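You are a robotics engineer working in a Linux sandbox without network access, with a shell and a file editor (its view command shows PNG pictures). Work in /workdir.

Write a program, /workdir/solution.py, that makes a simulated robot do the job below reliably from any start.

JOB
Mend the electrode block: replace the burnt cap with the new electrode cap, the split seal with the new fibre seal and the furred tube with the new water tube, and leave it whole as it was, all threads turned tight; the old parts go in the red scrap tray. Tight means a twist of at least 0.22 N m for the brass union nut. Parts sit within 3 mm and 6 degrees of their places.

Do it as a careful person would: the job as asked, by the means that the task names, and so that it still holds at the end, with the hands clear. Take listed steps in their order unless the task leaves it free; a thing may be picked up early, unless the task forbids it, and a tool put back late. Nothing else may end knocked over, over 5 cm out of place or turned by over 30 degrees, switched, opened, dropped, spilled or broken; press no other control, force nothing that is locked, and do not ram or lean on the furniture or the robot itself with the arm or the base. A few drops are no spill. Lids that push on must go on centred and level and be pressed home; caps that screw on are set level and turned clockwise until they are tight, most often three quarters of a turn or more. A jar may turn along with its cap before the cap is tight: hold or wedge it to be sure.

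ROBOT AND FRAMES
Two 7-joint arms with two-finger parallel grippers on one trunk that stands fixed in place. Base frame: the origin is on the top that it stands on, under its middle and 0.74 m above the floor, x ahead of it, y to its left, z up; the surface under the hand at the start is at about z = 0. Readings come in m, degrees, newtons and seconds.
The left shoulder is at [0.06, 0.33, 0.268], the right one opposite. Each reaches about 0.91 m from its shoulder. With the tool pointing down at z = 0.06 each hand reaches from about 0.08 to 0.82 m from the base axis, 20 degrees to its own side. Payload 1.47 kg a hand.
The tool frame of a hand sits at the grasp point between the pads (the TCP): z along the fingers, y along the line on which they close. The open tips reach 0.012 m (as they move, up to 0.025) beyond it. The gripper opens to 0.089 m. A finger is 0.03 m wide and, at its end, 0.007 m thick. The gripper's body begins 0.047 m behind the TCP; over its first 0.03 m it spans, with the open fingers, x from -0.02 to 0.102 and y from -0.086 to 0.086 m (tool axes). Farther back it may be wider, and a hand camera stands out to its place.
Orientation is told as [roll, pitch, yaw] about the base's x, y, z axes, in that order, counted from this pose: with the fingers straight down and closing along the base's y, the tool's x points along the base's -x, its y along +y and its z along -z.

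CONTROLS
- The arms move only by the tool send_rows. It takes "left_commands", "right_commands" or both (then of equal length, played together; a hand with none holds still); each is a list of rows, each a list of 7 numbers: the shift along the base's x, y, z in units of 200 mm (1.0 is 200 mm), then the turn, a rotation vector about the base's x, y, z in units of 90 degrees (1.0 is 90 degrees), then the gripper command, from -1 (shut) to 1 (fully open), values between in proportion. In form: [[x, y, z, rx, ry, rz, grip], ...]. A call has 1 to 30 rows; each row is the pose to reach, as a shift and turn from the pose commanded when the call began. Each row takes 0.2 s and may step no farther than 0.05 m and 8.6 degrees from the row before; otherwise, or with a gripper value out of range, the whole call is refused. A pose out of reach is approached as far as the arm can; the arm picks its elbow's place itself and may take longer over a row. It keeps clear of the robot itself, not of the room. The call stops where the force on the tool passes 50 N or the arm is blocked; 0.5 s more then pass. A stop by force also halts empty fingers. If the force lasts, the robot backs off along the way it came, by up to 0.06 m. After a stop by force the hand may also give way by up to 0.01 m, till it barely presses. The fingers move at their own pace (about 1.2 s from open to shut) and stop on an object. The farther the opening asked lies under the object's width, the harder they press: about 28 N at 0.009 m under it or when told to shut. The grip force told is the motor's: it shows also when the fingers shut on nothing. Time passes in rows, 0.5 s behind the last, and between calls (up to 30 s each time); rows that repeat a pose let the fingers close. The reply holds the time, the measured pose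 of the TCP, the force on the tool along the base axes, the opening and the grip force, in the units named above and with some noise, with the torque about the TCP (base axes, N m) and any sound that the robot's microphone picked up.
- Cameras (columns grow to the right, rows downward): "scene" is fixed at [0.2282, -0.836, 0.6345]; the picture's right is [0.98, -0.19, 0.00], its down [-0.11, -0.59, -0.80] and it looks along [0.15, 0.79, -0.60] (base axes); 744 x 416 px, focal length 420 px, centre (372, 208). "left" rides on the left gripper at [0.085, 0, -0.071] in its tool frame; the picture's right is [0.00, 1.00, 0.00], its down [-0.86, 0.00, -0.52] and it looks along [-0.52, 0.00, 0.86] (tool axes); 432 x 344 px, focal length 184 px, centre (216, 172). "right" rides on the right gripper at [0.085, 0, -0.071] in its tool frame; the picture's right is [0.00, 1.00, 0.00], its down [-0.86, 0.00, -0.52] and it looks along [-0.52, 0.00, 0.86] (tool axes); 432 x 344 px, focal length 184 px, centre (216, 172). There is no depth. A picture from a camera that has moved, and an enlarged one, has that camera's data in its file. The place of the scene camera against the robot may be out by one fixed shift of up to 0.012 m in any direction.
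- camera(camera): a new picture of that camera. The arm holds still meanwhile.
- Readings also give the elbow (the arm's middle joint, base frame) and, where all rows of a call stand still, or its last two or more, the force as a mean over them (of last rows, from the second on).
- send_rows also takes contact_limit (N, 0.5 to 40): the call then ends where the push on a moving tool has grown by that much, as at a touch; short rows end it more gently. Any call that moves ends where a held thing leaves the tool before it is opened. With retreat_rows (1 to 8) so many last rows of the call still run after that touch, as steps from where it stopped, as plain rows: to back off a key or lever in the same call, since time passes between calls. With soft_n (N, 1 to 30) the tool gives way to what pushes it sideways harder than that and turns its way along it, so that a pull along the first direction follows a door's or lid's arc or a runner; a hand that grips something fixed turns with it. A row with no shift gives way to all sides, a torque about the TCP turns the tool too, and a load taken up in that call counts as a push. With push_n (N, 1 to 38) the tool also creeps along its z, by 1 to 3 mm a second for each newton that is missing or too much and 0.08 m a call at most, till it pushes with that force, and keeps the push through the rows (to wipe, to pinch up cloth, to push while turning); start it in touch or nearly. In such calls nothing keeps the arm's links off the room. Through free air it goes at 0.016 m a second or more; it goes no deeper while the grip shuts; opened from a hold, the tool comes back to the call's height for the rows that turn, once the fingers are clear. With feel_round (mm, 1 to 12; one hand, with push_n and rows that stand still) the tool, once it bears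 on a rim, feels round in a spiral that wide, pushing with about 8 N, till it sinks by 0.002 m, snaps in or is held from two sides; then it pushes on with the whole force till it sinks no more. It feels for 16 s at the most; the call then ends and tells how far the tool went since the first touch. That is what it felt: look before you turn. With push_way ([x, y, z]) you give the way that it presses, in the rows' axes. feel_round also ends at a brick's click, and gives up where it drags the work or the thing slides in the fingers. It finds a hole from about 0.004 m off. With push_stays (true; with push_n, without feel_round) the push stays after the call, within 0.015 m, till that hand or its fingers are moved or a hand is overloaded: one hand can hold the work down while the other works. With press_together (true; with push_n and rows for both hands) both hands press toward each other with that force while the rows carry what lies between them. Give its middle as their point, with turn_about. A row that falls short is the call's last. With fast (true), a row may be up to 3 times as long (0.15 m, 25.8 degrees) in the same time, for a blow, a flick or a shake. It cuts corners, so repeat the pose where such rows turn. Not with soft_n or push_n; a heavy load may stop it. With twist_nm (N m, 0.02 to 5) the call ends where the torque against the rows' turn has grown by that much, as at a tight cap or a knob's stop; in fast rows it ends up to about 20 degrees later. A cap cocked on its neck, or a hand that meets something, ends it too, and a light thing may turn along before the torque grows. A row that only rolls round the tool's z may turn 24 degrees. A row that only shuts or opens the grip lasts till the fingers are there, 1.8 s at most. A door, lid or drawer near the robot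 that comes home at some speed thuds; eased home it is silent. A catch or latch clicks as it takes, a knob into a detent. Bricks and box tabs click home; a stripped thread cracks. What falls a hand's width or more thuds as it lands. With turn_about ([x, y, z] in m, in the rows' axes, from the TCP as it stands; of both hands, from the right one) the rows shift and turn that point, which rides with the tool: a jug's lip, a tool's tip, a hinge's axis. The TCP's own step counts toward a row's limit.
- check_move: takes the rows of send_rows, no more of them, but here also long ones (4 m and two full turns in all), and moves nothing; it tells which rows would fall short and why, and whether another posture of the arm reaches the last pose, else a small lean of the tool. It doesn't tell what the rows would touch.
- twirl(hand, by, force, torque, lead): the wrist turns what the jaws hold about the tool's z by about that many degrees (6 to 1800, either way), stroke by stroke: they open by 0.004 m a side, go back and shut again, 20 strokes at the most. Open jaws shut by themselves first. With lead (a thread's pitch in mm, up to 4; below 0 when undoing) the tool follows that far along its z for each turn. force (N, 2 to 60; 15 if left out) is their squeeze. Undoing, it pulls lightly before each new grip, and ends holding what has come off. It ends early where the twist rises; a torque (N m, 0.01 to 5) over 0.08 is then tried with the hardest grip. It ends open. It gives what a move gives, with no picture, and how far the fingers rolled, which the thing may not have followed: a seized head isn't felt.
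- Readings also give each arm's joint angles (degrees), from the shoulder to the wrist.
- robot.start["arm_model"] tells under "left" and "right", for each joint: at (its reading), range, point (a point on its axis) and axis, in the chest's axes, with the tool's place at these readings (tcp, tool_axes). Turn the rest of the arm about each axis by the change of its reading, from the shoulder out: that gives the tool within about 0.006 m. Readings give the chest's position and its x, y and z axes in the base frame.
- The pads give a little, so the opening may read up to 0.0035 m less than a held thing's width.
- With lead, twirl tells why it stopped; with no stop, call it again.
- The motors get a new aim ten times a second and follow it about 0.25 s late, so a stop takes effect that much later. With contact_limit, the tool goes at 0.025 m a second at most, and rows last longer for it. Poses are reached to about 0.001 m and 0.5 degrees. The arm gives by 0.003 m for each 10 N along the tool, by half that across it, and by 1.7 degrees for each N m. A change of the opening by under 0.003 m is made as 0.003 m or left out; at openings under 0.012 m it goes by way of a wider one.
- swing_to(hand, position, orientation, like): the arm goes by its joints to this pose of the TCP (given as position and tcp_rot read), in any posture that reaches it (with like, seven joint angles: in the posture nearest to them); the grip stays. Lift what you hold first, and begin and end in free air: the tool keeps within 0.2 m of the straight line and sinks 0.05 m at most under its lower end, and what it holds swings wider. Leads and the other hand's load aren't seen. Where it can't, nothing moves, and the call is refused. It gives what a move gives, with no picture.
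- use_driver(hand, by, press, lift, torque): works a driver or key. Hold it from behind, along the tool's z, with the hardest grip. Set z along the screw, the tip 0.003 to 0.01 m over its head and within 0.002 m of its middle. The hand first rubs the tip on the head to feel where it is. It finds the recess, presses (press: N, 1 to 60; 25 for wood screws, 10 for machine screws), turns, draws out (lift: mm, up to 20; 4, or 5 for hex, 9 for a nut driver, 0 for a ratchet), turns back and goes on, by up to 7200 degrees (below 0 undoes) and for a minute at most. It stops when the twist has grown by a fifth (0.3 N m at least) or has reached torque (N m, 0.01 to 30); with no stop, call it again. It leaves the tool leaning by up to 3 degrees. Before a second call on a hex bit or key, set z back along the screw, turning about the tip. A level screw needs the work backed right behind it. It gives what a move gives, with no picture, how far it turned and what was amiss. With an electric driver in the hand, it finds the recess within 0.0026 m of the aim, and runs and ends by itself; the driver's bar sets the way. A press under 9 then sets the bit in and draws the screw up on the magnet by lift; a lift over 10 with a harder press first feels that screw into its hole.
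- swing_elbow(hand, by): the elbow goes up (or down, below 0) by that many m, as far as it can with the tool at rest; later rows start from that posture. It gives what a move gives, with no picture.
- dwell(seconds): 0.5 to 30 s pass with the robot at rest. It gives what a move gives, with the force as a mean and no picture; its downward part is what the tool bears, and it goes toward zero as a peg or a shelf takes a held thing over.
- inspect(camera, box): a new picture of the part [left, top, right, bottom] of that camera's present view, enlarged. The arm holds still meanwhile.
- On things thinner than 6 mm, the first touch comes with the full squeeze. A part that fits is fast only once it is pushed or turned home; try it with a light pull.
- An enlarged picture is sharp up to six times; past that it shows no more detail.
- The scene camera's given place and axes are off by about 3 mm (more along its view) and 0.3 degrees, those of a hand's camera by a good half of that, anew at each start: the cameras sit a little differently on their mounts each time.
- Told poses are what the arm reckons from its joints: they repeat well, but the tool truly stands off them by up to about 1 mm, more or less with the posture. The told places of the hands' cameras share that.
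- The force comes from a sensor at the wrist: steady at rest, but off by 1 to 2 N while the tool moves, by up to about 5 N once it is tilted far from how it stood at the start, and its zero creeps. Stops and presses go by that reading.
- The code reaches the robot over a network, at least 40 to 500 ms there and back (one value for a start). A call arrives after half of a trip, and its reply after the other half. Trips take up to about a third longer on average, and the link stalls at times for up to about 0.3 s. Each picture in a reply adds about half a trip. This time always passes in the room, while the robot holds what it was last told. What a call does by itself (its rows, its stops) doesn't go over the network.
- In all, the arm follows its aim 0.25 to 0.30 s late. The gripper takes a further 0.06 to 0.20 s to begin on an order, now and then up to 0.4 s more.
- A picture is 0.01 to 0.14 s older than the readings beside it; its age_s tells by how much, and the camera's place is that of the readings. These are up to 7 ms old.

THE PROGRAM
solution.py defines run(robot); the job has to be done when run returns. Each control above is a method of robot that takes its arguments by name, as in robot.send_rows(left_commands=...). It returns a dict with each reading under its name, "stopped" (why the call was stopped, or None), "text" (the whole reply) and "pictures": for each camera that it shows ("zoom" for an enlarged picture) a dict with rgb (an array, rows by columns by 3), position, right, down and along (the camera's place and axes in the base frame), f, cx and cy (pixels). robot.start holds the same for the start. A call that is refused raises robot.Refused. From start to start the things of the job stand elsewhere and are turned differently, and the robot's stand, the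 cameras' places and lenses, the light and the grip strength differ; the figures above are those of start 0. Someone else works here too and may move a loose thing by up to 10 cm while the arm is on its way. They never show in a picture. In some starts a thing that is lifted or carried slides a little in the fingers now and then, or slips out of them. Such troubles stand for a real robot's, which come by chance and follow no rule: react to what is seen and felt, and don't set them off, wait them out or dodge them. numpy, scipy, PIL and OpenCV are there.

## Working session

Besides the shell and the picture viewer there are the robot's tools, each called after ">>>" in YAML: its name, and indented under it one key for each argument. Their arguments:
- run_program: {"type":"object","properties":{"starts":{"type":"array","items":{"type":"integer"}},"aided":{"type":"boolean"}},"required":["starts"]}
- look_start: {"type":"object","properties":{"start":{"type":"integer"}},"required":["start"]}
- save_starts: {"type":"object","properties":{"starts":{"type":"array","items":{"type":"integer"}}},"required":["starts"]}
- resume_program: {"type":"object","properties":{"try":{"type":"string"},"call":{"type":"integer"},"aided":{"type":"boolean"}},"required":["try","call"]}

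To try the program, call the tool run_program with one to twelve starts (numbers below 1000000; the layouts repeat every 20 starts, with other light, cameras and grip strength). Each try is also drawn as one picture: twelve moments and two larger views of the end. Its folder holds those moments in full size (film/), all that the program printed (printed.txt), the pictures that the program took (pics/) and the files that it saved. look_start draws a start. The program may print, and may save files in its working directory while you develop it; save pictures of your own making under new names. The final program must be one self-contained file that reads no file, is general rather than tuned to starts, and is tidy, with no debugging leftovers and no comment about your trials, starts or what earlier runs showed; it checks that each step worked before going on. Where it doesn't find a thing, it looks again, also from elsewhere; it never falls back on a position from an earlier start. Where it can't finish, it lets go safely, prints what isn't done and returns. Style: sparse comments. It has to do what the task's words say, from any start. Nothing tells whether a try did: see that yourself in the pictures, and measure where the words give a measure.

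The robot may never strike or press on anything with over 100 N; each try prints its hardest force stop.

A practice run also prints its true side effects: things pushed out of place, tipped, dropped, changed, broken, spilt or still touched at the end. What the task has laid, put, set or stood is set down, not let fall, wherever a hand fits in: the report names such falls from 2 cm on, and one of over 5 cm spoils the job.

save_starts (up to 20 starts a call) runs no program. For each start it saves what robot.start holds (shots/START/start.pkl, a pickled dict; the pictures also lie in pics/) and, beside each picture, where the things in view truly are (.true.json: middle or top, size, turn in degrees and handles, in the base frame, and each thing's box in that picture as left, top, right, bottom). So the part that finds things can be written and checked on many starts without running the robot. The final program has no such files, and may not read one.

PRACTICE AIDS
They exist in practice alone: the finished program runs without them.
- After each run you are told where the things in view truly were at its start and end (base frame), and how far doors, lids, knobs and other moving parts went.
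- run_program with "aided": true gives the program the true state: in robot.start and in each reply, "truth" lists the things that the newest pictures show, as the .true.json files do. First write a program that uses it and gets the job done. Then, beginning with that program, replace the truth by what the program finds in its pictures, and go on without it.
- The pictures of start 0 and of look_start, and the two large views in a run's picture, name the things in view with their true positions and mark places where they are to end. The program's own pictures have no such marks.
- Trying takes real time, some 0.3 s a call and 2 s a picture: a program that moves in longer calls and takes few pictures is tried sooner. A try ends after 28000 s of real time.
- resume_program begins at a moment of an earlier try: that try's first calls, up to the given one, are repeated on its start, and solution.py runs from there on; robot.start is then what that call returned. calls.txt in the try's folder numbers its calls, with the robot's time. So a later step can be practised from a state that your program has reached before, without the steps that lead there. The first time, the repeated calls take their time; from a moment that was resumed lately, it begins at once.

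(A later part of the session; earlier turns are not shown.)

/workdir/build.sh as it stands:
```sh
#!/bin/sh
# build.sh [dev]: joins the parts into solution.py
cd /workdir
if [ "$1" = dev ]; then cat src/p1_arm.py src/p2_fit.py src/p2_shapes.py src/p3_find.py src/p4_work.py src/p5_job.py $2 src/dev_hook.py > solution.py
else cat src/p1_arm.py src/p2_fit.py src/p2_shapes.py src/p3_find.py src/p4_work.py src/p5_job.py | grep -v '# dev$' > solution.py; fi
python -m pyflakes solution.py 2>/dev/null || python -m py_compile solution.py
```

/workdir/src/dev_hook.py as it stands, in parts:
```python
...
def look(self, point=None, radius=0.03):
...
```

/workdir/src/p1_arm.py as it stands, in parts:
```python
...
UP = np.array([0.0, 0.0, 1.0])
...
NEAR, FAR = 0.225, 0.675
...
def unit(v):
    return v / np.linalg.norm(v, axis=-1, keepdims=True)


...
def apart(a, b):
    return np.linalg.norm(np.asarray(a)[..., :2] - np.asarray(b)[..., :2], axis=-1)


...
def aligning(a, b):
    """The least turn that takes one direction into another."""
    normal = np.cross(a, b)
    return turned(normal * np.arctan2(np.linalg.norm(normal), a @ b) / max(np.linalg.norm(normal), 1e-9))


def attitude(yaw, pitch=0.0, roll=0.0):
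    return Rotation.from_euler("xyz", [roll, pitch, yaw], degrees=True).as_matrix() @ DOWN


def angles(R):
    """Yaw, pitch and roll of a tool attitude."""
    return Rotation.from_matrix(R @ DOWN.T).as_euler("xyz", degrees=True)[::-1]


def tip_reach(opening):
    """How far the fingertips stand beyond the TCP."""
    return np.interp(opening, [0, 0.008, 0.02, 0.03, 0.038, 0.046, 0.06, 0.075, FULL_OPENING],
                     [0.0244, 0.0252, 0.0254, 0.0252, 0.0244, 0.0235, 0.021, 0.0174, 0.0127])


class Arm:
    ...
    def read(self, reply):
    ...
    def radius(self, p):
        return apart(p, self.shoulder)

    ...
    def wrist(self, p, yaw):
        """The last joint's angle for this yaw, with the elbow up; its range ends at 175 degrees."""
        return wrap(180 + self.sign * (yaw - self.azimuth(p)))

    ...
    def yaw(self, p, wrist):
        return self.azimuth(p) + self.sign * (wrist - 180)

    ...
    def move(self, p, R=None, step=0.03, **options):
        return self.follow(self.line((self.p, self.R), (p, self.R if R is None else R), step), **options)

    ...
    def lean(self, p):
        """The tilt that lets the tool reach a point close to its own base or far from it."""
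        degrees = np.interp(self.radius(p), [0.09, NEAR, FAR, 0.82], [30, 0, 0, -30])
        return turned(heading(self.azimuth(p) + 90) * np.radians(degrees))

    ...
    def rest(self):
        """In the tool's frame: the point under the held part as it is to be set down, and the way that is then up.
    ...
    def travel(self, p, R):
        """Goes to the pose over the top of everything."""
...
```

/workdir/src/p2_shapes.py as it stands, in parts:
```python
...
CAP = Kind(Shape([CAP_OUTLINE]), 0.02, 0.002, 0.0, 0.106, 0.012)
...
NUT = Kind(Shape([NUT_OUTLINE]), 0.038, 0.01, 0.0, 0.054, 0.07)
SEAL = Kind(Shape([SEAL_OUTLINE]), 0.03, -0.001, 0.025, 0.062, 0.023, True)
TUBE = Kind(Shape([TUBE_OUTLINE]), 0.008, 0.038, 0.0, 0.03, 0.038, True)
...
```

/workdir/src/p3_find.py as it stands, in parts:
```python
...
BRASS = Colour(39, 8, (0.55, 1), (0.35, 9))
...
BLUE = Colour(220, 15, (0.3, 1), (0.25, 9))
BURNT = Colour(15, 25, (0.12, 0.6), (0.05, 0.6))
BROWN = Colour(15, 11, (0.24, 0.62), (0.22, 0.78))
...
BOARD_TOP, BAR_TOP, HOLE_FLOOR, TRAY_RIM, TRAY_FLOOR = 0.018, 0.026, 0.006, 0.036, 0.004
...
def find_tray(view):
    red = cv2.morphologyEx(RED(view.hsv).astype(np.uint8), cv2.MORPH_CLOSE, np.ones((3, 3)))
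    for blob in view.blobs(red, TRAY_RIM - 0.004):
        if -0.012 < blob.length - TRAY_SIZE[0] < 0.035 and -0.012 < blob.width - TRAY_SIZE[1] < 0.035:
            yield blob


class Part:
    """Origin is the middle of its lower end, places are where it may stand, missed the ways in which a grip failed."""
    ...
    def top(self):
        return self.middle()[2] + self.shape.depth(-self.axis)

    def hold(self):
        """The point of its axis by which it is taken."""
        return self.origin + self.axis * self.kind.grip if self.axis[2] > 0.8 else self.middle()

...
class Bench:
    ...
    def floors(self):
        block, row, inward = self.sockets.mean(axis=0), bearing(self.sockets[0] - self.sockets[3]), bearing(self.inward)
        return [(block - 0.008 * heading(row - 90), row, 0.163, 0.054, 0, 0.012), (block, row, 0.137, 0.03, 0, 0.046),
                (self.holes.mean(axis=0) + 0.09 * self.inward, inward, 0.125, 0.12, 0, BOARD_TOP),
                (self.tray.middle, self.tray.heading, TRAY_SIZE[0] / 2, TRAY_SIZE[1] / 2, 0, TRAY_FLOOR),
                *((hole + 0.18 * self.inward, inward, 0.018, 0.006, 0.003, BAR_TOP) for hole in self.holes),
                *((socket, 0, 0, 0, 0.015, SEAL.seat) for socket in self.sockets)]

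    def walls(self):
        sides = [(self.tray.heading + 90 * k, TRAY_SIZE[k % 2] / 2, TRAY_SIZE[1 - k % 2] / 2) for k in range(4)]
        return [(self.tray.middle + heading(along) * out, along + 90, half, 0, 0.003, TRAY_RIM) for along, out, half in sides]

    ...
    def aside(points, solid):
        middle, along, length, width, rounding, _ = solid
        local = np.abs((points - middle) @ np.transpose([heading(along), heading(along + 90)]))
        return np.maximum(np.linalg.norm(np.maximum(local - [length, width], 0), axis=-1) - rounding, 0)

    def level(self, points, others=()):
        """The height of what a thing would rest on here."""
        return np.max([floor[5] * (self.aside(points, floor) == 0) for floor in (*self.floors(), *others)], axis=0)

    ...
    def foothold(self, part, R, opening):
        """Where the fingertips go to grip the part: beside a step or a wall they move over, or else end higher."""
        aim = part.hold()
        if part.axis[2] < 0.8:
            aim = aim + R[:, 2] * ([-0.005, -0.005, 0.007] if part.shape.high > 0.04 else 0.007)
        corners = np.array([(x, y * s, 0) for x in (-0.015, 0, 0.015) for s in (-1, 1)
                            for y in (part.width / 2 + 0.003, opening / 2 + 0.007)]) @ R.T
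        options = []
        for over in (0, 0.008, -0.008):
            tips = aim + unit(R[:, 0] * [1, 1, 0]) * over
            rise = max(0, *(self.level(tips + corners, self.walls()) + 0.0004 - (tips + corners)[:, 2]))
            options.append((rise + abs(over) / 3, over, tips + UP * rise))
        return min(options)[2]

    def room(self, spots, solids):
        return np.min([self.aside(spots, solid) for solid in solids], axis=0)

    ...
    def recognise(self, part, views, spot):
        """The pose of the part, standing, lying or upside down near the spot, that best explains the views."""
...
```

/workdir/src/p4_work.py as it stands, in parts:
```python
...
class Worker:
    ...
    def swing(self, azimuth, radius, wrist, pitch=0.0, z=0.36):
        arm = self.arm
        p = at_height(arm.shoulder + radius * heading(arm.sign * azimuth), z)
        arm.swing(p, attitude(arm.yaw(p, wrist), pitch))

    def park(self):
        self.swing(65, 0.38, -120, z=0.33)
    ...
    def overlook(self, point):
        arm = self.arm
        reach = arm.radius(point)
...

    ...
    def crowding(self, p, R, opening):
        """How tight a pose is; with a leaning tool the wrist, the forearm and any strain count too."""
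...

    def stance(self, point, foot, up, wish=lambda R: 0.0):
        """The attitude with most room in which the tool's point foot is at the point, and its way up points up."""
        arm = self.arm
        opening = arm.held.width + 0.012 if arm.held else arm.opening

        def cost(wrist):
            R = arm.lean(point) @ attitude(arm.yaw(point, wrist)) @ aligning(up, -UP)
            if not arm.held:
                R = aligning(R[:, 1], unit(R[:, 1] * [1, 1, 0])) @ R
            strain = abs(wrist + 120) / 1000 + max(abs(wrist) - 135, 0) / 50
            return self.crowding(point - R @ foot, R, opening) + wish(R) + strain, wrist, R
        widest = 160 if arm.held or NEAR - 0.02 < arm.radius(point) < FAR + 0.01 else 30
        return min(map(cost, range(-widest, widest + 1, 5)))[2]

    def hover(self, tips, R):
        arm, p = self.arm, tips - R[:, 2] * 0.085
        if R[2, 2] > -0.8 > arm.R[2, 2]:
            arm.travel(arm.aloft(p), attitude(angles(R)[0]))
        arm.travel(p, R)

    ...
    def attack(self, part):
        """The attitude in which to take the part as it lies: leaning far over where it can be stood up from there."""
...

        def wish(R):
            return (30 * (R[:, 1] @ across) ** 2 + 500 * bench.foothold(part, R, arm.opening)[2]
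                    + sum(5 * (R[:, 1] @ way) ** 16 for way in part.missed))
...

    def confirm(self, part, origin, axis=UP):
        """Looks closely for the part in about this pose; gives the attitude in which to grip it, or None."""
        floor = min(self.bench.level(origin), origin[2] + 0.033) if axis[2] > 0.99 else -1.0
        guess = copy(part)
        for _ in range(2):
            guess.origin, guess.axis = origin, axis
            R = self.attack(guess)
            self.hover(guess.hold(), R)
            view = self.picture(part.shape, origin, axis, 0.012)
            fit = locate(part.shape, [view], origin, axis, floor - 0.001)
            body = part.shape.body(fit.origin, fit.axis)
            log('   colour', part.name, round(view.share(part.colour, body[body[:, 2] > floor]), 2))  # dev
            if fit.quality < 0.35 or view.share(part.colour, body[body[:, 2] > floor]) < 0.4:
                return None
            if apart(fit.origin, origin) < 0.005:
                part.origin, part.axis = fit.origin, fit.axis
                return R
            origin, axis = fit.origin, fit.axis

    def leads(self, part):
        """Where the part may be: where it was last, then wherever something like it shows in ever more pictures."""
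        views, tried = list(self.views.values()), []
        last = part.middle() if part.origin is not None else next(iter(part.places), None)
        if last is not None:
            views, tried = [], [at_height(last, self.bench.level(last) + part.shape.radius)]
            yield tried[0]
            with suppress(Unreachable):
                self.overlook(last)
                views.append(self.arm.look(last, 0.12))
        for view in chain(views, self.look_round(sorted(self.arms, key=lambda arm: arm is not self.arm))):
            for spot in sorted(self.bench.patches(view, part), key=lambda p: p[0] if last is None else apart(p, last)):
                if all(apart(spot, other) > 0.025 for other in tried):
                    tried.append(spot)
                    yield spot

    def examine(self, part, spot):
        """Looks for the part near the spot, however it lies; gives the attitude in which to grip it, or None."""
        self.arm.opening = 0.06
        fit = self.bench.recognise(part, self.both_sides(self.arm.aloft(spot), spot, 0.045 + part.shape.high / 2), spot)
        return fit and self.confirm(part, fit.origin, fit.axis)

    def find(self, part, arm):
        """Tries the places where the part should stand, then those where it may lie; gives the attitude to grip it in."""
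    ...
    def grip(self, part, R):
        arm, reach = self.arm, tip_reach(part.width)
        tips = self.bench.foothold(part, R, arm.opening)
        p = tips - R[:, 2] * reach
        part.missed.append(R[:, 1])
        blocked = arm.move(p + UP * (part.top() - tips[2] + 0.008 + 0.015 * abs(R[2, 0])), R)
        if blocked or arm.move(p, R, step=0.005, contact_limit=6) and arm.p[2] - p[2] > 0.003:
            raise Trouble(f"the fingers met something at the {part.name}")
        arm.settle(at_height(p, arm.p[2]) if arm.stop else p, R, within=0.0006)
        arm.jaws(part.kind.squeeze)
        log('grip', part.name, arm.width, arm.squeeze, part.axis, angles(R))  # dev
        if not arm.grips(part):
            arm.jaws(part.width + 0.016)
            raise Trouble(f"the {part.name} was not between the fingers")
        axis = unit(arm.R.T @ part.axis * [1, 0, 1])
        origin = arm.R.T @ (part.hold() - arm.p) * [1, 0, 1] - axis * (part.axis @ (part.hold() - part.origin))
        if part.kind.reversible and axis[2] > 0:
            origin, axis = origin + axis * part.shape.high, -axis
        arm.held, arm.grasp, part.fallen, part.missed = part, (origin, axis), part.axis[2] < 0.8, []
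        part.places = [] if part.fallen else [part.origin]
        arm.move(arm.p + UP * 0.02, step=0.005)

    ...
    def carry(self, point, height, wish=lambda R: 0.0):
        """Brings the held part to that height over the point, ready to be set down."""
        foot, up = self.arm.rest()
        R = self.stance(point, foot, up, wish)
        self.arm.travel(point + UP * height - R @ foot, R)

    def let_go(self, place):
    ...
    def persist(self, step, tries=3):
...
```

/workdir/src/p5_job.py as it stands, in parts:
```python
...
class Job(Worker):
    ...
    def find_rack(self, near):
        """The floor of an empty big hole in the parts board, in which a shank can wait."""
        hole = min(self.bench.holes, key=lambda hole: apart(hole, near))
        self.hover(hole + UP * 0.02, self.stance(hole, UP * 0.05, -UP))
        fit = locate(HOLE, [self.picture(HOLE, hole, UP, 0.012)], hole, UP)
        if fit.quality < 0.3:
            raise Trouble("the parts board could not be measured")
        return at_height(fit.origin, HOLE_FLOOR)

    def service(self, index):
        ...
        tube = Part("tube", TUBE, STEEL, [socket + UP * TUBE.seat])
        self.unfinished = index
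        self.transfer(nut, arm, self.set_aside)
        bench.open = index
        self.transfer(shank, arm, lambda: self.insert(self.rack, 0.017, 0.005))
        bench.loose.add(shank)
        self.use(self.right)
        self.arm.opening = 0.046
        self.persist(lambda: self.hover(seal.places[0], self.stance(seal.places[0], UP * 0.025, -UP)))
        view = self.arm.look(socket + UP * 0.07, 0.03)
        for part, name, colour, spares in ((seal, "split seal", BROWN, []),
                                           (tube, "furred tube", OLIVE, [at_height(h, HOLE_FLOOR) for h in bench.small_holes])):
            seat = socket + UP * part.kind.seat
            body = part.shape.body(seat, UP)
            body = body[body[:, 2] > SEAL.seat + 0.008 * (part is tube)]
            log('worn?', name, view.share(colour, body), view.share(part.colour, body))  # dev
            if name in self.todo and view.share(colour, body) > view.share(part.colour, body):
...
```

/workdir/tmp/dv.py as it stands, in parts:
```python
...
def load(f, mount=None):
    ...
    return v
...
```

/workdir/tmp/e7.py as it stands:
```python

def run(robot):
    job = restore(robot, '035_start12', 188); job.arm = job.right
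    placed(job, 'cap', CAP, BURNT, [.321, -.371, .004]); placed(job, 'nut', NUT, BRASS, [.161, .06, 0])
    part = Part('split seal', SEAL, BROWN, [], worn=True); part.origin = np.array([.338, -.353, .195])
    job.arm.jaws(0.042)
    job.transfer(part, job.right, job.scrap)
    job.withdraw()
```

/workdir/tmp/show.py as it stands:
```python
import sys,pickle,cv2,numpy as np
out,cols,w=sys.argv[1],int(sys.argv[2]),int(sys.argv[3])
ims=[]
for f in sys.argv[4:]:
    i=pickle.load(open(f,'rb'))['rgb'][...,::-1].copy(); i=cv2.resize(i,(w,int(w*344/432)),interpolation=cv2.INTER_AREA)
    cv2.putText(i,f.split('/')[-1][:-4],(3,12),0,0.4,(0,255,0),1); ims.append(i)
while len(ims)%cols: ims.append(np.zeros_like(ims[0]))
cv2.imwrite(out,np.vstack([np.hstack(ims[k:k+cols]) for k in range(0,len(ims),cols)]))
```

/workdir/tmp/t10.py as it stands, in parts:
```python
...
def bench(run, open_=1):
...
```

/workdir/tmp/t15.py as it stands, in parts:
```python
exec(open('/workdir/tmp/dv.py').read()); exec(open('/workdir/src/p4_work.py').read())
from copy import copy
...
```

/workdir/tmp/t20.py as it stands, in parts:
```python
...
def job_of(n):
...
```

```bash
cd /workdir && cut -c1-230 runs/038_start12/moves.txt | head -42; r=runs/038_start12; python tmp/show.py tmp/a.png 4 380 $(ls $r/*.pkl | grep -v bench | head -16)
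```

```text
1 399.6 r send<jaws<run<run (1, ([0., 0., 0.])) {} -> [ 338.6 -353.2  219.9] [ -0.1  -0.3 175.4] F [ 0.1  0.4 -0.5] w 0.0421 0.1 j [  8 -39 -11 151  -8  68   7] 
2 403.9 r send<follow<travel<both_sides (14, ([ -0.6,   0.2, -41.9])) {} -> [ 338.  -352.7  177.9] [ -0.1   0.  -94.9] F [ 0.   0.  -0.3] w 0.06 0.1 j [ 28 -42 -31 156 -22  63 -70] 
3 405.4 r straighten<travel<both_sides<examine swing_elbow {'by': 0.2} -> [ 337.6 -352.7  177.5] [ -0.1   0.  -94.9] F [-0.1  0.1 -0.6] w 0.06 0.1 j [ 10 -37 -14 157 -10  60 -81] 
5 408.4 r send<roll<both_sides<examine (8, ([ 0., -0.,  0.])) {} -> [ 337.8 -353.1  177.8] [ 0.   0.2 85.2] F [ 0.2  0.  -0.5] w 0.06 0.1 j [-29 -39  23 157  16  61  76] 
7 415.1 r send<follow<travel<overlook (14, ([50.03, -4.04, 42.2 ])) {} -> [ 387.7 -357.3  220.3] [  0.4   0.  175.3] F [ 0.   0.  -0.4] w 0.06 0.1 j [-11 -27   6 144   3  63  -2] 
9 418.9 r send<follow<travel<both_sides (12, ([-66.23, -49.98, -42.3 ])) {} -> [ 321.5 -407.   178.2] [  -0.1    0.1 -106.8] F [ 0.2 -0.1 -0.6] w 0.06 0.0 j [  0 -39 -16 158 -11  61 -80] 
11 422.0 r send<roll<both_sides<examine (8, ([ 0., -0.,  0.])) {} -> [ 321.1 -406.9  177.4] [ 0.  -0.4 73.4] F [ 0.3  0.1 -1.1] w 0.06 0.0 j [-40 -41  22 158  17  62  76] 
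13 431.9 r send<follow<travel<hover (26, ([-13.26,  -6.47, -89.77])) {} -> [ 307.7 -413.1   87.8] [  -0.3    0.  -118.6] F [ 0.2  0.3 -0.7] w 0.046 0.1 j [ -4 -29 -17 168 -13  40 -71] 
15 433.9 r send<follow<move<grip (2, ([ -3.77,  -7.35, -47.16])) {} -> [ 306.6 -421.7   43.9] [   0.8    0.4 -118.7] F [ 0.9 -0.9  3.8] w 0.0483 1.5 j [ -4 -18 -20 171 -14  26 -73] 
16 435.6 r send<follow<move<grip (3, ([ -2.67,   1.25, -14.3 ])) {'contact_limit': 6} -> [ 304.  -420.4   35.4] [  -0.1    0.2 -118.8] F [-0.9  0.6  2.3] w 0.0492 0.5 j [ -4 -16 -21 171 -13  24 -73] stopped in row 3 (right hand): 
17 437.7 r send<follow<move<travel (6, ([  3.76,   6.97, 142.6 ])) {} -> [ 307.1 -413.2  177.8] [  -0.2   -0.4 -108.1] F [ 0.1  0.  -0.9] w 0.06 0.2 j [ -2 -42 -16 160 -12  62 -80] 
19 440.8 r send<roll<both_sides<examine (8, ([0., 0., 0.])) {} -> [ 307.4 -413.5  177.5] [ 0.1  0.4 71.3] F [ 0.1  0.1 -0.6] w 0.06 0.1 j [-42 -44  22 160  16  63  76] 
21 449.7 r send<follow<travel<hover (22, ([-22.85,  10.86, -89.79])) {} -> [ 284.  -402.2   87.9] [  -0.1    0.1 -152.9] F [ 0.2  0.3 -0.5] w 0.046 0.0 j [-10 -36 -10 173  -8  42 -39] 
23 451.7 r send<follow<move<grip (2, ([  0.2 ,  -0.4 , -47.17])) {} -> [ 284.1 -403.    40.7] [   0.3   -0.2 -152.8] F [ 0.2  0.  -0.7] w 0.046 0.1 j [-10 -23 -11 176 -10  27 -39] 
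24 453.2 r send<follow<move<grip (3, ([  0.1,   0.4, -11.1])) {'contact_limit': 6} -> [ 285.  -402.2   29.5] [  -0.2   -0.1 -152.8] F [ 0.   0.2 -0.6] w 0.046 0.1 j [-10 -19 -11 176  -9  23 -39] 
25 454.4 r send<follow<move<settle (1, ([-0.8, -0.4,  0.1])) {} -> [ 283.8 -402.5   29.6] [  -0.2    0.  -152.8] F [-0.1  0.1 -0.6] w 0.046 0.0 j [-10 -19 -11 176  -9  23 -39] 
26 460.3 r send<jaws<grip<grip (1, ([0., 0., 0.])) {} -> [ 283.9 -402.5   29.8] [  -0.2    0.  -152.8] F [0.2 0.1 0.3] w 0.0331 20.9 j [-10 -19 -11 176  -9  23 -39] 
27 461.8 r send<jaws<grip<grip (1, ([0., 0., 0.])) {} -> [ 283.9 -402.5   29.8] [  -0.2    0.  -152.8] F [-0.2  0.3 -0.8] w 0.0455 0.0 j [-10 -19 -11 176  -9  23 -39] 
28 465.2 r send<follow<travel<both_sides (13, ([  0.3,  -0.1, 148.2])) {} -> [ 284.4 -403.1  177.1] [   0.2    0.1 -108. ] F [ 0.1  0.  -0.8] w 0.0596 0.0 j [  1 -50 -18 163 -15  66 -76] 
30 468.2 r send<roll<both_sides<examine (8, ([-0., -0.,  0.])) {} -> [ 283.9 -403.1  177.4] [-0.1  0.  71.9] F [ 0.3  0.4 -0.1] w 0.0596 0.1 j [-41 -51  21 163  18  67  74] 
32 476.9 r send<follow<travel<hover (20, ([ -0.68,   2.74, -89.63])) {} -> [ 283.1 -400.6   88.4] [  -0.3   -0.2 -172.6] F [ 0.  -0.2 -0.5] w 0.0455 0.1 j [-14 -36  -5 173  -4  43 -22] 
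34 478.9 r send<follow<move<grip (2, ([ -0.15,   0.63, -47.65])) {} -> [ 284.4 -400.2   42.8] [   0.6   -0.2 -172.1] F [ 0.6 -2.   5.3] w 0.0481 1.1 j [-14 -23  -4 176  -5  28 -21] 
35 480.7 r send<follow<move<grip (3, ([ -1.45,   0.23, -13.2 ])) {'contact_limit': 6} -> [ 283.4 -400.    32.5] [  -0.2   -0.1 -172.5] F [-0.7 -0.1  2.5] w 0.0488 0.1 j [-14 -20  -6 176  -4  24 -22] stopped in row 3 (right hand): 
36 486.6 r send<jaws<grip<grip (1, ([0., 0., 0.])) {} -> [ 282.6 -399.6   33.2] [  -0.2    0.1 -172.5] F [-1.1  0.5  3.2] w 0.0313 7.8 j [-14 -21  -6 176  -4  24 -22] 
37 488.4 r send<follow<move<grip (4, ([ 0.,  0., 20.])) {} -> [ 282.  -399.3   52.6] [  -0.2    0.  -172.5] F [-0.9  1.1  1.8] w 0.026 0.1 j [-14 -27  -5 176  -4  31 -22] 
38 490.8 r catch<attempt<persist<transfer dwell {'seconds': 1.5} -> [ 282.1 -399.4   52.5] [  -0.2    0.  -172.5] F [-1.   0.9  1.9] w 0.026 0.0 j [-14 -27  -5 176  -4  31 -22] 
40 492.5 r send<jaws<catch<attempt (1, ([0., 0., 0.])) {} -> [ 282.4 -399.4   53.1] [  -0.1   -0.1 -172.6] F [-0.9  0.3  2.3] w 0.0437 0.0 j [-14 -27  -5 176  -4  31 -22] 
41 496.4 r send<follow<travel<hover (13, ([ 0.55, -0.57, 34.45])) {} -> [ 282.5 -399.8   86.4] [  -0.2    0.4 -147.4] F [ 0.   0.  -0.5] w 0.0465 0.1 j [ -8 -37 -13 174 -11  42 -43] 
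43 498.3 r send<follow<move<travel (1, ([-0.34,  8.75,  1.03])) {} -> [ 282.4 -391.2   87.5] [   0.2   -0.2 -150.2] F [-0.1  0.  -0.7] w 0.0465 0.1 j [ -7 -37 -10 174 -10  43 -38] 
45 500.3 r send<follow<move<grip (2, ([  0.  ,  -0.03, -46.97])) {} -> [ 282.9 -391.3   40.5] [  -0.3    0.  -150.6] F [ 0.   0.3 -0.7] w 0.0465 0.0 j [ -7 -24 -12 176 -10  28 -39] 
46 501.8 r send<follow<move<grip (3, ([ -0.5 ,   0.07, -10.9 ])) {'contact_limit': 6} -> [ 281.8 -391.4   29.3] [   0.3   -0.1 -150.6] F [ 0.  -0.1 -0.4] w 0.0465 0.1 j [ -7 -20 -12 177 -11  23 -38] 
47 502.9 r send<follow<move<settle (1, ([0.6 , 0.17, 0.3 ])) {} -> [ 283.1 -391.1   29.3] [   0.3   -0.1 -150.6] F [-0.2  0.  -0.6] w 0.0465 0.0 j [ -7 -20 -12 177 -11  23 -38] 
48 504.0 r send<follow<move<settle (1, ([-0.7 , -0.13,  0.3 ])) {} -> [ 281.8 -391.2   30.3] [   0.3    0.  -150.6] F [ 0.   0.  -0.7] w 0.0465 0.0 j [ -8 -21 -12 177 -11  23 -38] 
49 505.1 r send<follow<move<settle (1, ([ 0.6 , -0.03, -0.7 ])) {} -> [ 282.7 -390.9   29.2] [   0.3   -0.1 -150.6] F [ 0.  -0.1 -0.6] w 0.0465 0.0 j [ -7 -20 -12 177 -11  23 -38] 
50 511.0 r send<jaws<grip<grip (1, ([0., 0., 0.])) {} -> [ 282.8 -391.    29.6] [   0.3    0.  -150.6] F [ 0.3 -0.3  0.5] w 0.0329 18.4 j [ -7 -20 -12 177 -11  23 -38] 
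51 512.4 r send<jaws<grip<grip (1, ([0., 0., 0.])) {} -> [ 282.4 -390.9   29.3] [   0.3   -0.1 -150.6] F [ 0.1 -0.1 -0.6] w 0.046 0.0 j [ -7 -20 -12 177 -11  23 -38] 
52 516.7 r send<follow<travel<hover (15, ([ 0.55, -9.07, 58.25])) {} -> [ 282.8 -400.    87.6] [   0.     0.3 -117.2] F [ 0.   0.  -0.8] w 0.046 0.1 j [  0 -38 -22 173 -19  44 -67] 
54 519.0 r send<follow<move<travel (4, ([-0.4 ,  8.77, 90.4 ])) {} -> [ 282.  -391.3  177.6] [  -0.2    0.1 -105.3] F [-0.2  0.2 -0.7] w 0.06 0.1 j [  4 -52 -19 164 -16  67 -76] 
56 522.1 r send<roll<both_sides<examine (8, ([ 0., -0.,  0.])) {} -> [ 282.2 -391.   177.9] [ 0.2 -0.3 74.2] F [-0.1 -0.1 -0.5] w 0.06 0.0 j [-38 -52  21 164  18  68  74] 
58 531.7 r send<follow<travel<hover (25, ([ -1.86,   0.74, -89.54])) {} -> [ 279.9 -391.1   88.4] [  -0.3    0.  -119.9] F [-0.1  0.  -0.6] w 0.046 0.1 j [  0 -39 -20 174 -18  45 -64] 
60 533.7 r send<follow<move<grip (2, ([  0.95,   1.24, -47.14])) {} -> [ 284.1 -390.3   44.5] [   1.     0.3 -120.6] F [ 1.5 -0.7  4. ] w 0.0488 2.1 j [  0 -26 -21 177 -20  28 -62] 
61 535.7 r send<follow<move<grip (4, ([ -3.25,   0.44, -14.9 ])) {'contact_limit': 6} -> [ 280.7 -389.9   35.2] [   0.     0.2 -120.4] F [-1.5 -0.1  2.2] w 0.0488 0.0 j [  0 -24 -22 177 -19  26 -63] stopped in row 4 (right hand): 
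```

View /workdir/tmp/a.png

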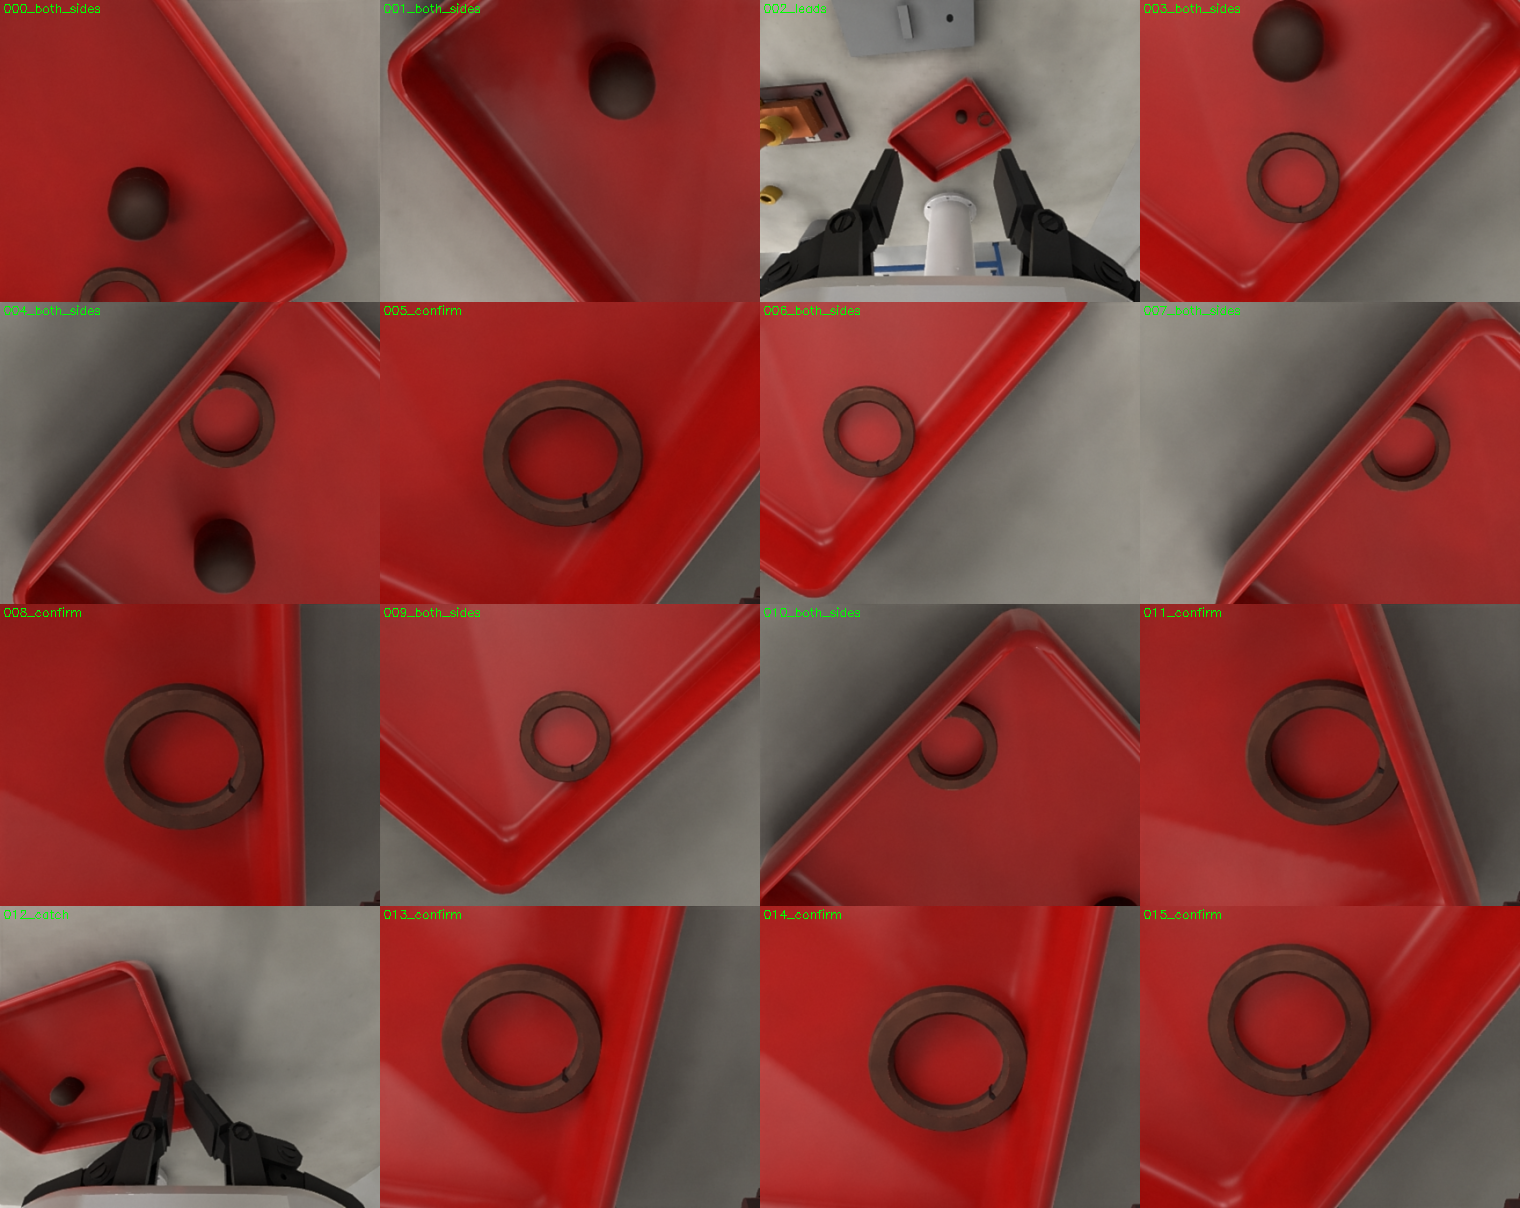

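```bash
cd /workdir && grep -n "stance(" src/p*.py && python - <<'EOF'
p='src/p4_work.py'; s=open(p).read()
a=s.index("    def stance("); b=s.index("    def hover(")
s=s[:a]+'''    def stance(self, point, cost, up=-UP):
        """The attitude of least cost in which the hand can work at the point, with the tool's way up pointing up."""
        arm = self.arm

        def option(wrist):
            R = arm.lean(point) @ attitude(arm.yaw(point, wrist)) @ aligning(up, -UP)
            if not arm.held:
                R = aligning(R[:, 1], unit(R[:, 1] * [1, 1, 0])) @ R
            return cost(R) + abs(wrist + 120) / 1000 + max(abs(wrist) - 135, 0) / 50, wrist, R
        widest = 160 if arm.held or NEAR - 0.02 < arm.radius(point) < FAR + 0.01 else 30
        return min(map(option, range(-widest, widest + 1, 5)))[2]

    def peer(self, point):
        """Brings the empty hand over the point, turned to where it has most room."""
        self.hover(point, self.stance(point, lambda R: self.crowding(point - R[:, 2] * 0.025, R, self.arm.opening)))

'''+s[b:]
a=s.index("        def wish(R):\n"); b=s.index("    def confirm(")
s=s[:a]+'''        def cost(R):
            tips = bench.foothold(part, R, arm.opening)
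            return (self.crowding(tips - R[:, 2] * tip_reach(part.width), R, arm.opening) + 500 * tips[2]
                    + 30 * (R[:, 1] @ across) ** 2 + sum(3 * (R[:, 1] @ way) ** 16 for way in part.missed))
        return self.stance(part.hold(), cost)

'''+s[b:]
s=s.replace('''        foot, up = self.arm.rest()
        R = self.stance(point, foot, up, wish)
        self.arm.travel(point + UP * height - R @ foot, R)
''','''        arm = self.arm
        foot, up = arm.rest()
        R = self.stance(point, lambda R: self.crowding(point - R @ foot, R, arm.held.width + 0.012) + wish(R), up)
        arm.travel(point + UP * height - R @ foot, R)
''')
s=s.replace("views.append(self.arm.look(last, 0.12))","views.append(self.arm.look(tried[0], 0.12))")
s=s.replace('''        self.arm.opening = 0.06
        fit = self.bench.recognise(''','''        self.arm.opening = 0.06
        if apart(spot, self.bench.tray.middle) < 0.13:
            self.overlook(self.bench.tray.middle)
            self.bench.tray = next(find_tray(self.arm.look()), self.bench.tray)
        fit = self.bench.recognise(''')
s=s.replace('''        blocked = arm.move(p + UP * (part.top() - tips[2] + 0.008 + 0.015 * abs(R[2, 0])), R)
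''','''        blocked = arm.move(p + UP * (max(part.top(), TRAY_RIM) - tips[2] + 0.008 + 0.015 * abs(R[2, 0])), R)
''')
open(p,'w').write(s)
p='src/p5_job.py'; s=open(p).read()
s=s.replace("        self.hover(hole + UP * 0.02, self.stance(hole, UP * 0.05, -UP))\n","        self.peer(hole + UP * 0.02)\n")
s=s.replace("self.persist(lambda: self.hover(seal.places[0], self.stance(seal.places[0], UP * 0.025, -UP)))","self.persist(lambda: self.peer(seal.places[0]))")
open(p,'w').write(s)
p='src/p3_find.py'; s=open(p).read()
a=s.index("        corners = np.array([(x, y * s, 0)"); b=s.index("    def room(")
s=s[:a]+'''        span = opening / 2 + 0.007
        spread = np.array(list(product(np.linspace(-0.016, 0.016, 7), np.linspace(-span, span, 15), [0])))
        beside = np.abs(spread[:, 1]) > part.width / 2 + 0.002
        options = []
        for over in (0, 0.005, -0.005, 0.009, -0.009):
            tips = aim + unit(R[:, 0] * [1, 1, 0]) * over
            points = tips + spread @ R.T
            levels = np.maximum(self.level(points) * beside, TRAY_RIM * (self.room(points, self.walls()) < 0.001))
            rise = max(0, *(levels + 0.0004 - points[:, 2]))
            options.append((rise + abs(over) / 3, over, tips + UP * rise))
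        return min(options)[2]

'''+s[b:]
s=s.replace('''    def level(self, points, others=()):
        """The height of what a thing would rest on here."""
        return np.max([floor[5] * (self.aside(points, floor) == 0) for floor in (*self.floors(), *others)], axis=0)''','''    def level(self, points):
        """The height of what a thing would rest on here."""
        return np.max([floor[5] * (self.aside(points, floor) == 0) for floor in self.floors()], axis=0)''')
open(p,'w').write(s)
EOF
cat > tmp/t23.py <<'EOF'
__name__='x'; exec(open('/workdir/tmp/t20.py').read())
j=job_of(12); j.arm=j.right; b=j.bench
c=Part('cap',CAP,BURNT); c.origin=np.array([.321,-.371,.004]); b.loose.add(c)
p=Part('s',SEAL,BROWN,worn=True); p.origin=np.array([.308,-.413,.004])
t=time.time(); R=j.attack(p); print(angles(R), b.foothold(p,R,j.arm.opening)-p.hold(), time.time()-t)
p=Part('n',NUT,BRASS); p.axis=unit(np.array([-.7,.71,0])); p.origin=np.array([.3126,.0485,.031]); j.arm=j.left
R=j.attack(p); print(angles(R), b.foothold(p,R,j.arm.opening)-p.hold())
for n in range(20):
    j=job_of(n); b=j.bench; out=[]
    seen={}
    for f in glob.glob(f'/workdir/shots/{n}/pics/*.true.json'):
        d=json.load(open(f))
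        for t in (d if isinstance(d,list) else d.get('things', d)):
            if t['name']=='electrode cap' and t['centre'][2]>.05: continue
            seen[t['name']]=t
    for name,kind,o,arm in [('cap',CAP,np.array(seen['electrode cap']['centre'])-UP*.011 if 'electrode cap' in seen else None,j.left),('seal',SEAL,np.array(seen['fibre seal']['centre'])-UP*.002 if 'fibre seal' in seen else None,j.left),('old',SEAL,b.sockets[1]+UP*.062,j.right),('tube',TUBE,b.sockets[2]+UP*.03,j.right)]:
        if o is None: continue
        b.open=1 if name=='old' else 2 if name=='tube' else None
        j.arm=arm; p=Part(name,kind,BLUE); p.origin=o; R=j.attack(p)
        out.append(f"{name} w{arm.wrist(o,angles(R)[0]):5.0f} {((b.foothold(p,R,arm.opening)-p.hold())*1000).round(0)}")
    print(n,' | '.join(out))
EOF
python tmp/t23.py
```

```text
src/p4_work.py:113:    def stance(self, point, foot, up, wish=lambda R: 0.0):
src/p4_work.py:170:        return self.stance(part.hold(), UP * tip_reach(part.width), -UP, wish)
src/p4_work.py:286:        R = self.stance(point, foot, up, wish)
src/p5_job.py:139:        self.hover(hole + UP * 0.02, self.stance(hole, UP * 0.05, -UP))
src/p5_job.py:163:        self.persist(lambda: self.hover(seal.places[0], self.stance(seal.places[0], UP * 0.025, -UP)))
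[-68.532   0.      0.   ] [-0.003  0.008  0.001] 0.26903581619262695
[-13.2   0.    0. ] [-0.009  0.002 -0.007]
0 cap w -120 [0. 0. 0.] | seal w  -25 [0. 0. 0.] | old w  -90 [0. 0. 0.] | tube w -115 [0. 0. 0.]
1 cap w -100 [0. 0. 0.] | seal w  -30 [0. 0. 0.] | old w  -85 [0. 0. 0.] | tube w -105 [0. 0. 0.]
2 cap w  -29 [0. 0. 3.] | seal w    0 [0. 0. 0.] | old w  -85 [0. 0. 0.] | tube w -105 [0. 0. 0.]
3 cap w -125 [0. 0. 0.] | seal w   15 [0. 0. 0.] | old w  -85 [0. 0. 0.] | tube w -105 [0. 0. 0.]
4 cap w -120 [0. 0. 0.] | seal w   10 [0. 0. 0.] | old w  -85 [0. 0. 0.] | tube w -110 [0. 0. 0.]
5 cap w -120 [0. 0. 0.] | seal w  -10 [0. 0. 0.] | old w  -85 [0. 0. 0.] | tube w -105 [0. 0. 0.]
6 cap w  -29 [0. 0. 2.] | seal w  -45 [0. 0. 0.] | old w  -75 [0. 0. 0.] | tube w  -95 [0. 0. 0.]
7 cap w  -85 [0. 0. 0.] | seal w  -10 [0. 0. 0.] | old w  -95 [0. 0. 0.] | tube w -120 [0. 0. 0.]
8 cap w  -28 [0. 0. 4.] | seal w  -20 [0. 0. 0.] | old w  -85 [0. 0. 0.] | tube w -105 [0. 0. 0.]
9 cap w -130 [0. 0. 0.] | seal w   15 [0. 0. 0.] | old w  -85 [0. 0. 0.] | tube w -105 [0. 0. 0.]
10 cap w -120 [0. 0. 0.] | seal w  -50 [0. 0. 0.] | old w  -85 [0. 0. 0.] | tube w -105 [0. 0. 0.]
11 cap w  -60 [0. 0. 0.] | seal w    5 [0. 0. 0.] | old w  -85 [0. 0. 0.] | tube w -110 [0. 0. 0.]
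12 cap w  -29 [0. 0. 3.] | seal w    5 [0. 0. 0.] | old w  -80 [0. 0. 0.] | tube w -105 [0. 0. 0.]
13 cap w -135 [0. 0. 0.] | seal w   10 [0. 0. 0.] | old w  -95 [0. 0. 0.] | tube w -120 [0. 0. 0.]
14 cap w -120 [0. 0. 0.] | seal w   24 [0. 0. 0.] | old w  -85 [0. 0. 0.] | tube w -105 [0. 0. 0.]
15 cap w -120 [0. 0. 0.] | seal w -110 [0. 0. 0.] | old w -110 [0. 0. 0.] | tube w -120 [0. 0. 0.]
16 cap w -155 [0. 0. 0.] | seal w   15 [0. 0. 0.] | old w -110 [0. 0. 0.] | tube w -120 [0. 0. 0.]
17 cap w -135 [0. 0. 0.] | seal w  -15 [0. 0. 0.] | old w  -80 [0. 0. 0.] | tube w -100 [0. 0. 0.]
18 cap w -120 [0. 0. 0.] | seal w   30 [0. 0. 0.] | old w  -90 [0. 0. 0.] | tube w -110 [0. 0. 0.]
19 cap w  -29 [0. 0. 2.] | seal w   -5 [0. 0. 0.] | old w  -90 [0. 0. 0.] | tube w -110 [0. 0. 0.]
```

```bash
cd /workdir && cat tmp/rs.py tmp/e7.py > tmp/x.py && ./build.sh dev tmp/x.py
```

```text
(no output)
```

>>> resume_program:
  try: "035_start12"
  call: 188
  aided: true

```text
start 12: the program ran to its end; ended at 461 s after 31 calls; force stops 0; side effects: none; picture: runs/039_start12/film.png
truly, at the start (base frame, m): electrode shank middle [0.35, 0.105, 0.081], turned -90.0 degrees; fibre seal middle [0.279, 0.351, 0.028], turned -78.0 degrees; electrode shank middle [0.35, 0.035, 0.081], turned -90.0 degrees; water tube middle [0.41, 0.316, 0.032], turned -78.0 degrees; electrode shank middle [0.35, -0.035, 0.081], turned -90.0 degrees; electrode shank middle [0.35, -0.105, 0.081], turned -90.0 degrees; brass union nut middle [0.35, 0.105, 0.065], turned -90.0 degrees; electrode cap middle [0.117, 0.207, 0.011], turned 13.0 degrees; brass union nut middle [0.35, 0.035, 0.065], turned -90.0 degrees; electrode cap middle [0.35, 0.035, 0.117],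 turned -90.0 degrees; brass union nut middle [0.35, -0.035, 0.065], turned -90.0 degrees; electrode cap middle [0.35, -0.035, 0.117], turned -90.0 degrees; brass union nut middle [0.35, -0.105, 0.065], turned -90.0 degrees; electrode cap middle [0.35, -0.105, 0.117], turned -90.0 degrees; burnt cap middle [0.35, 0.105, 0.117], turned -90.0 degrees; scrap tray top [0.289, -0.349, 0.004], turned -58.0 degrees
truly, at the end (base frame, m): electrode shank middle [0.482, 0.27, 0.04], turned -79.0 degrees; water tube middle [0.41, 0.316, 0.032], turned -78.0 degrees; electrode cap middle [0.482, 0.27, 0.075], turned -79.0 degrees; split seal middle [0.29, -0.324, 0.006], turned -165.0 degrees
```

```bash
cd /workdir
cp -r src keep/src_v6; ./build.sh dev
```

```text
(no output)
```

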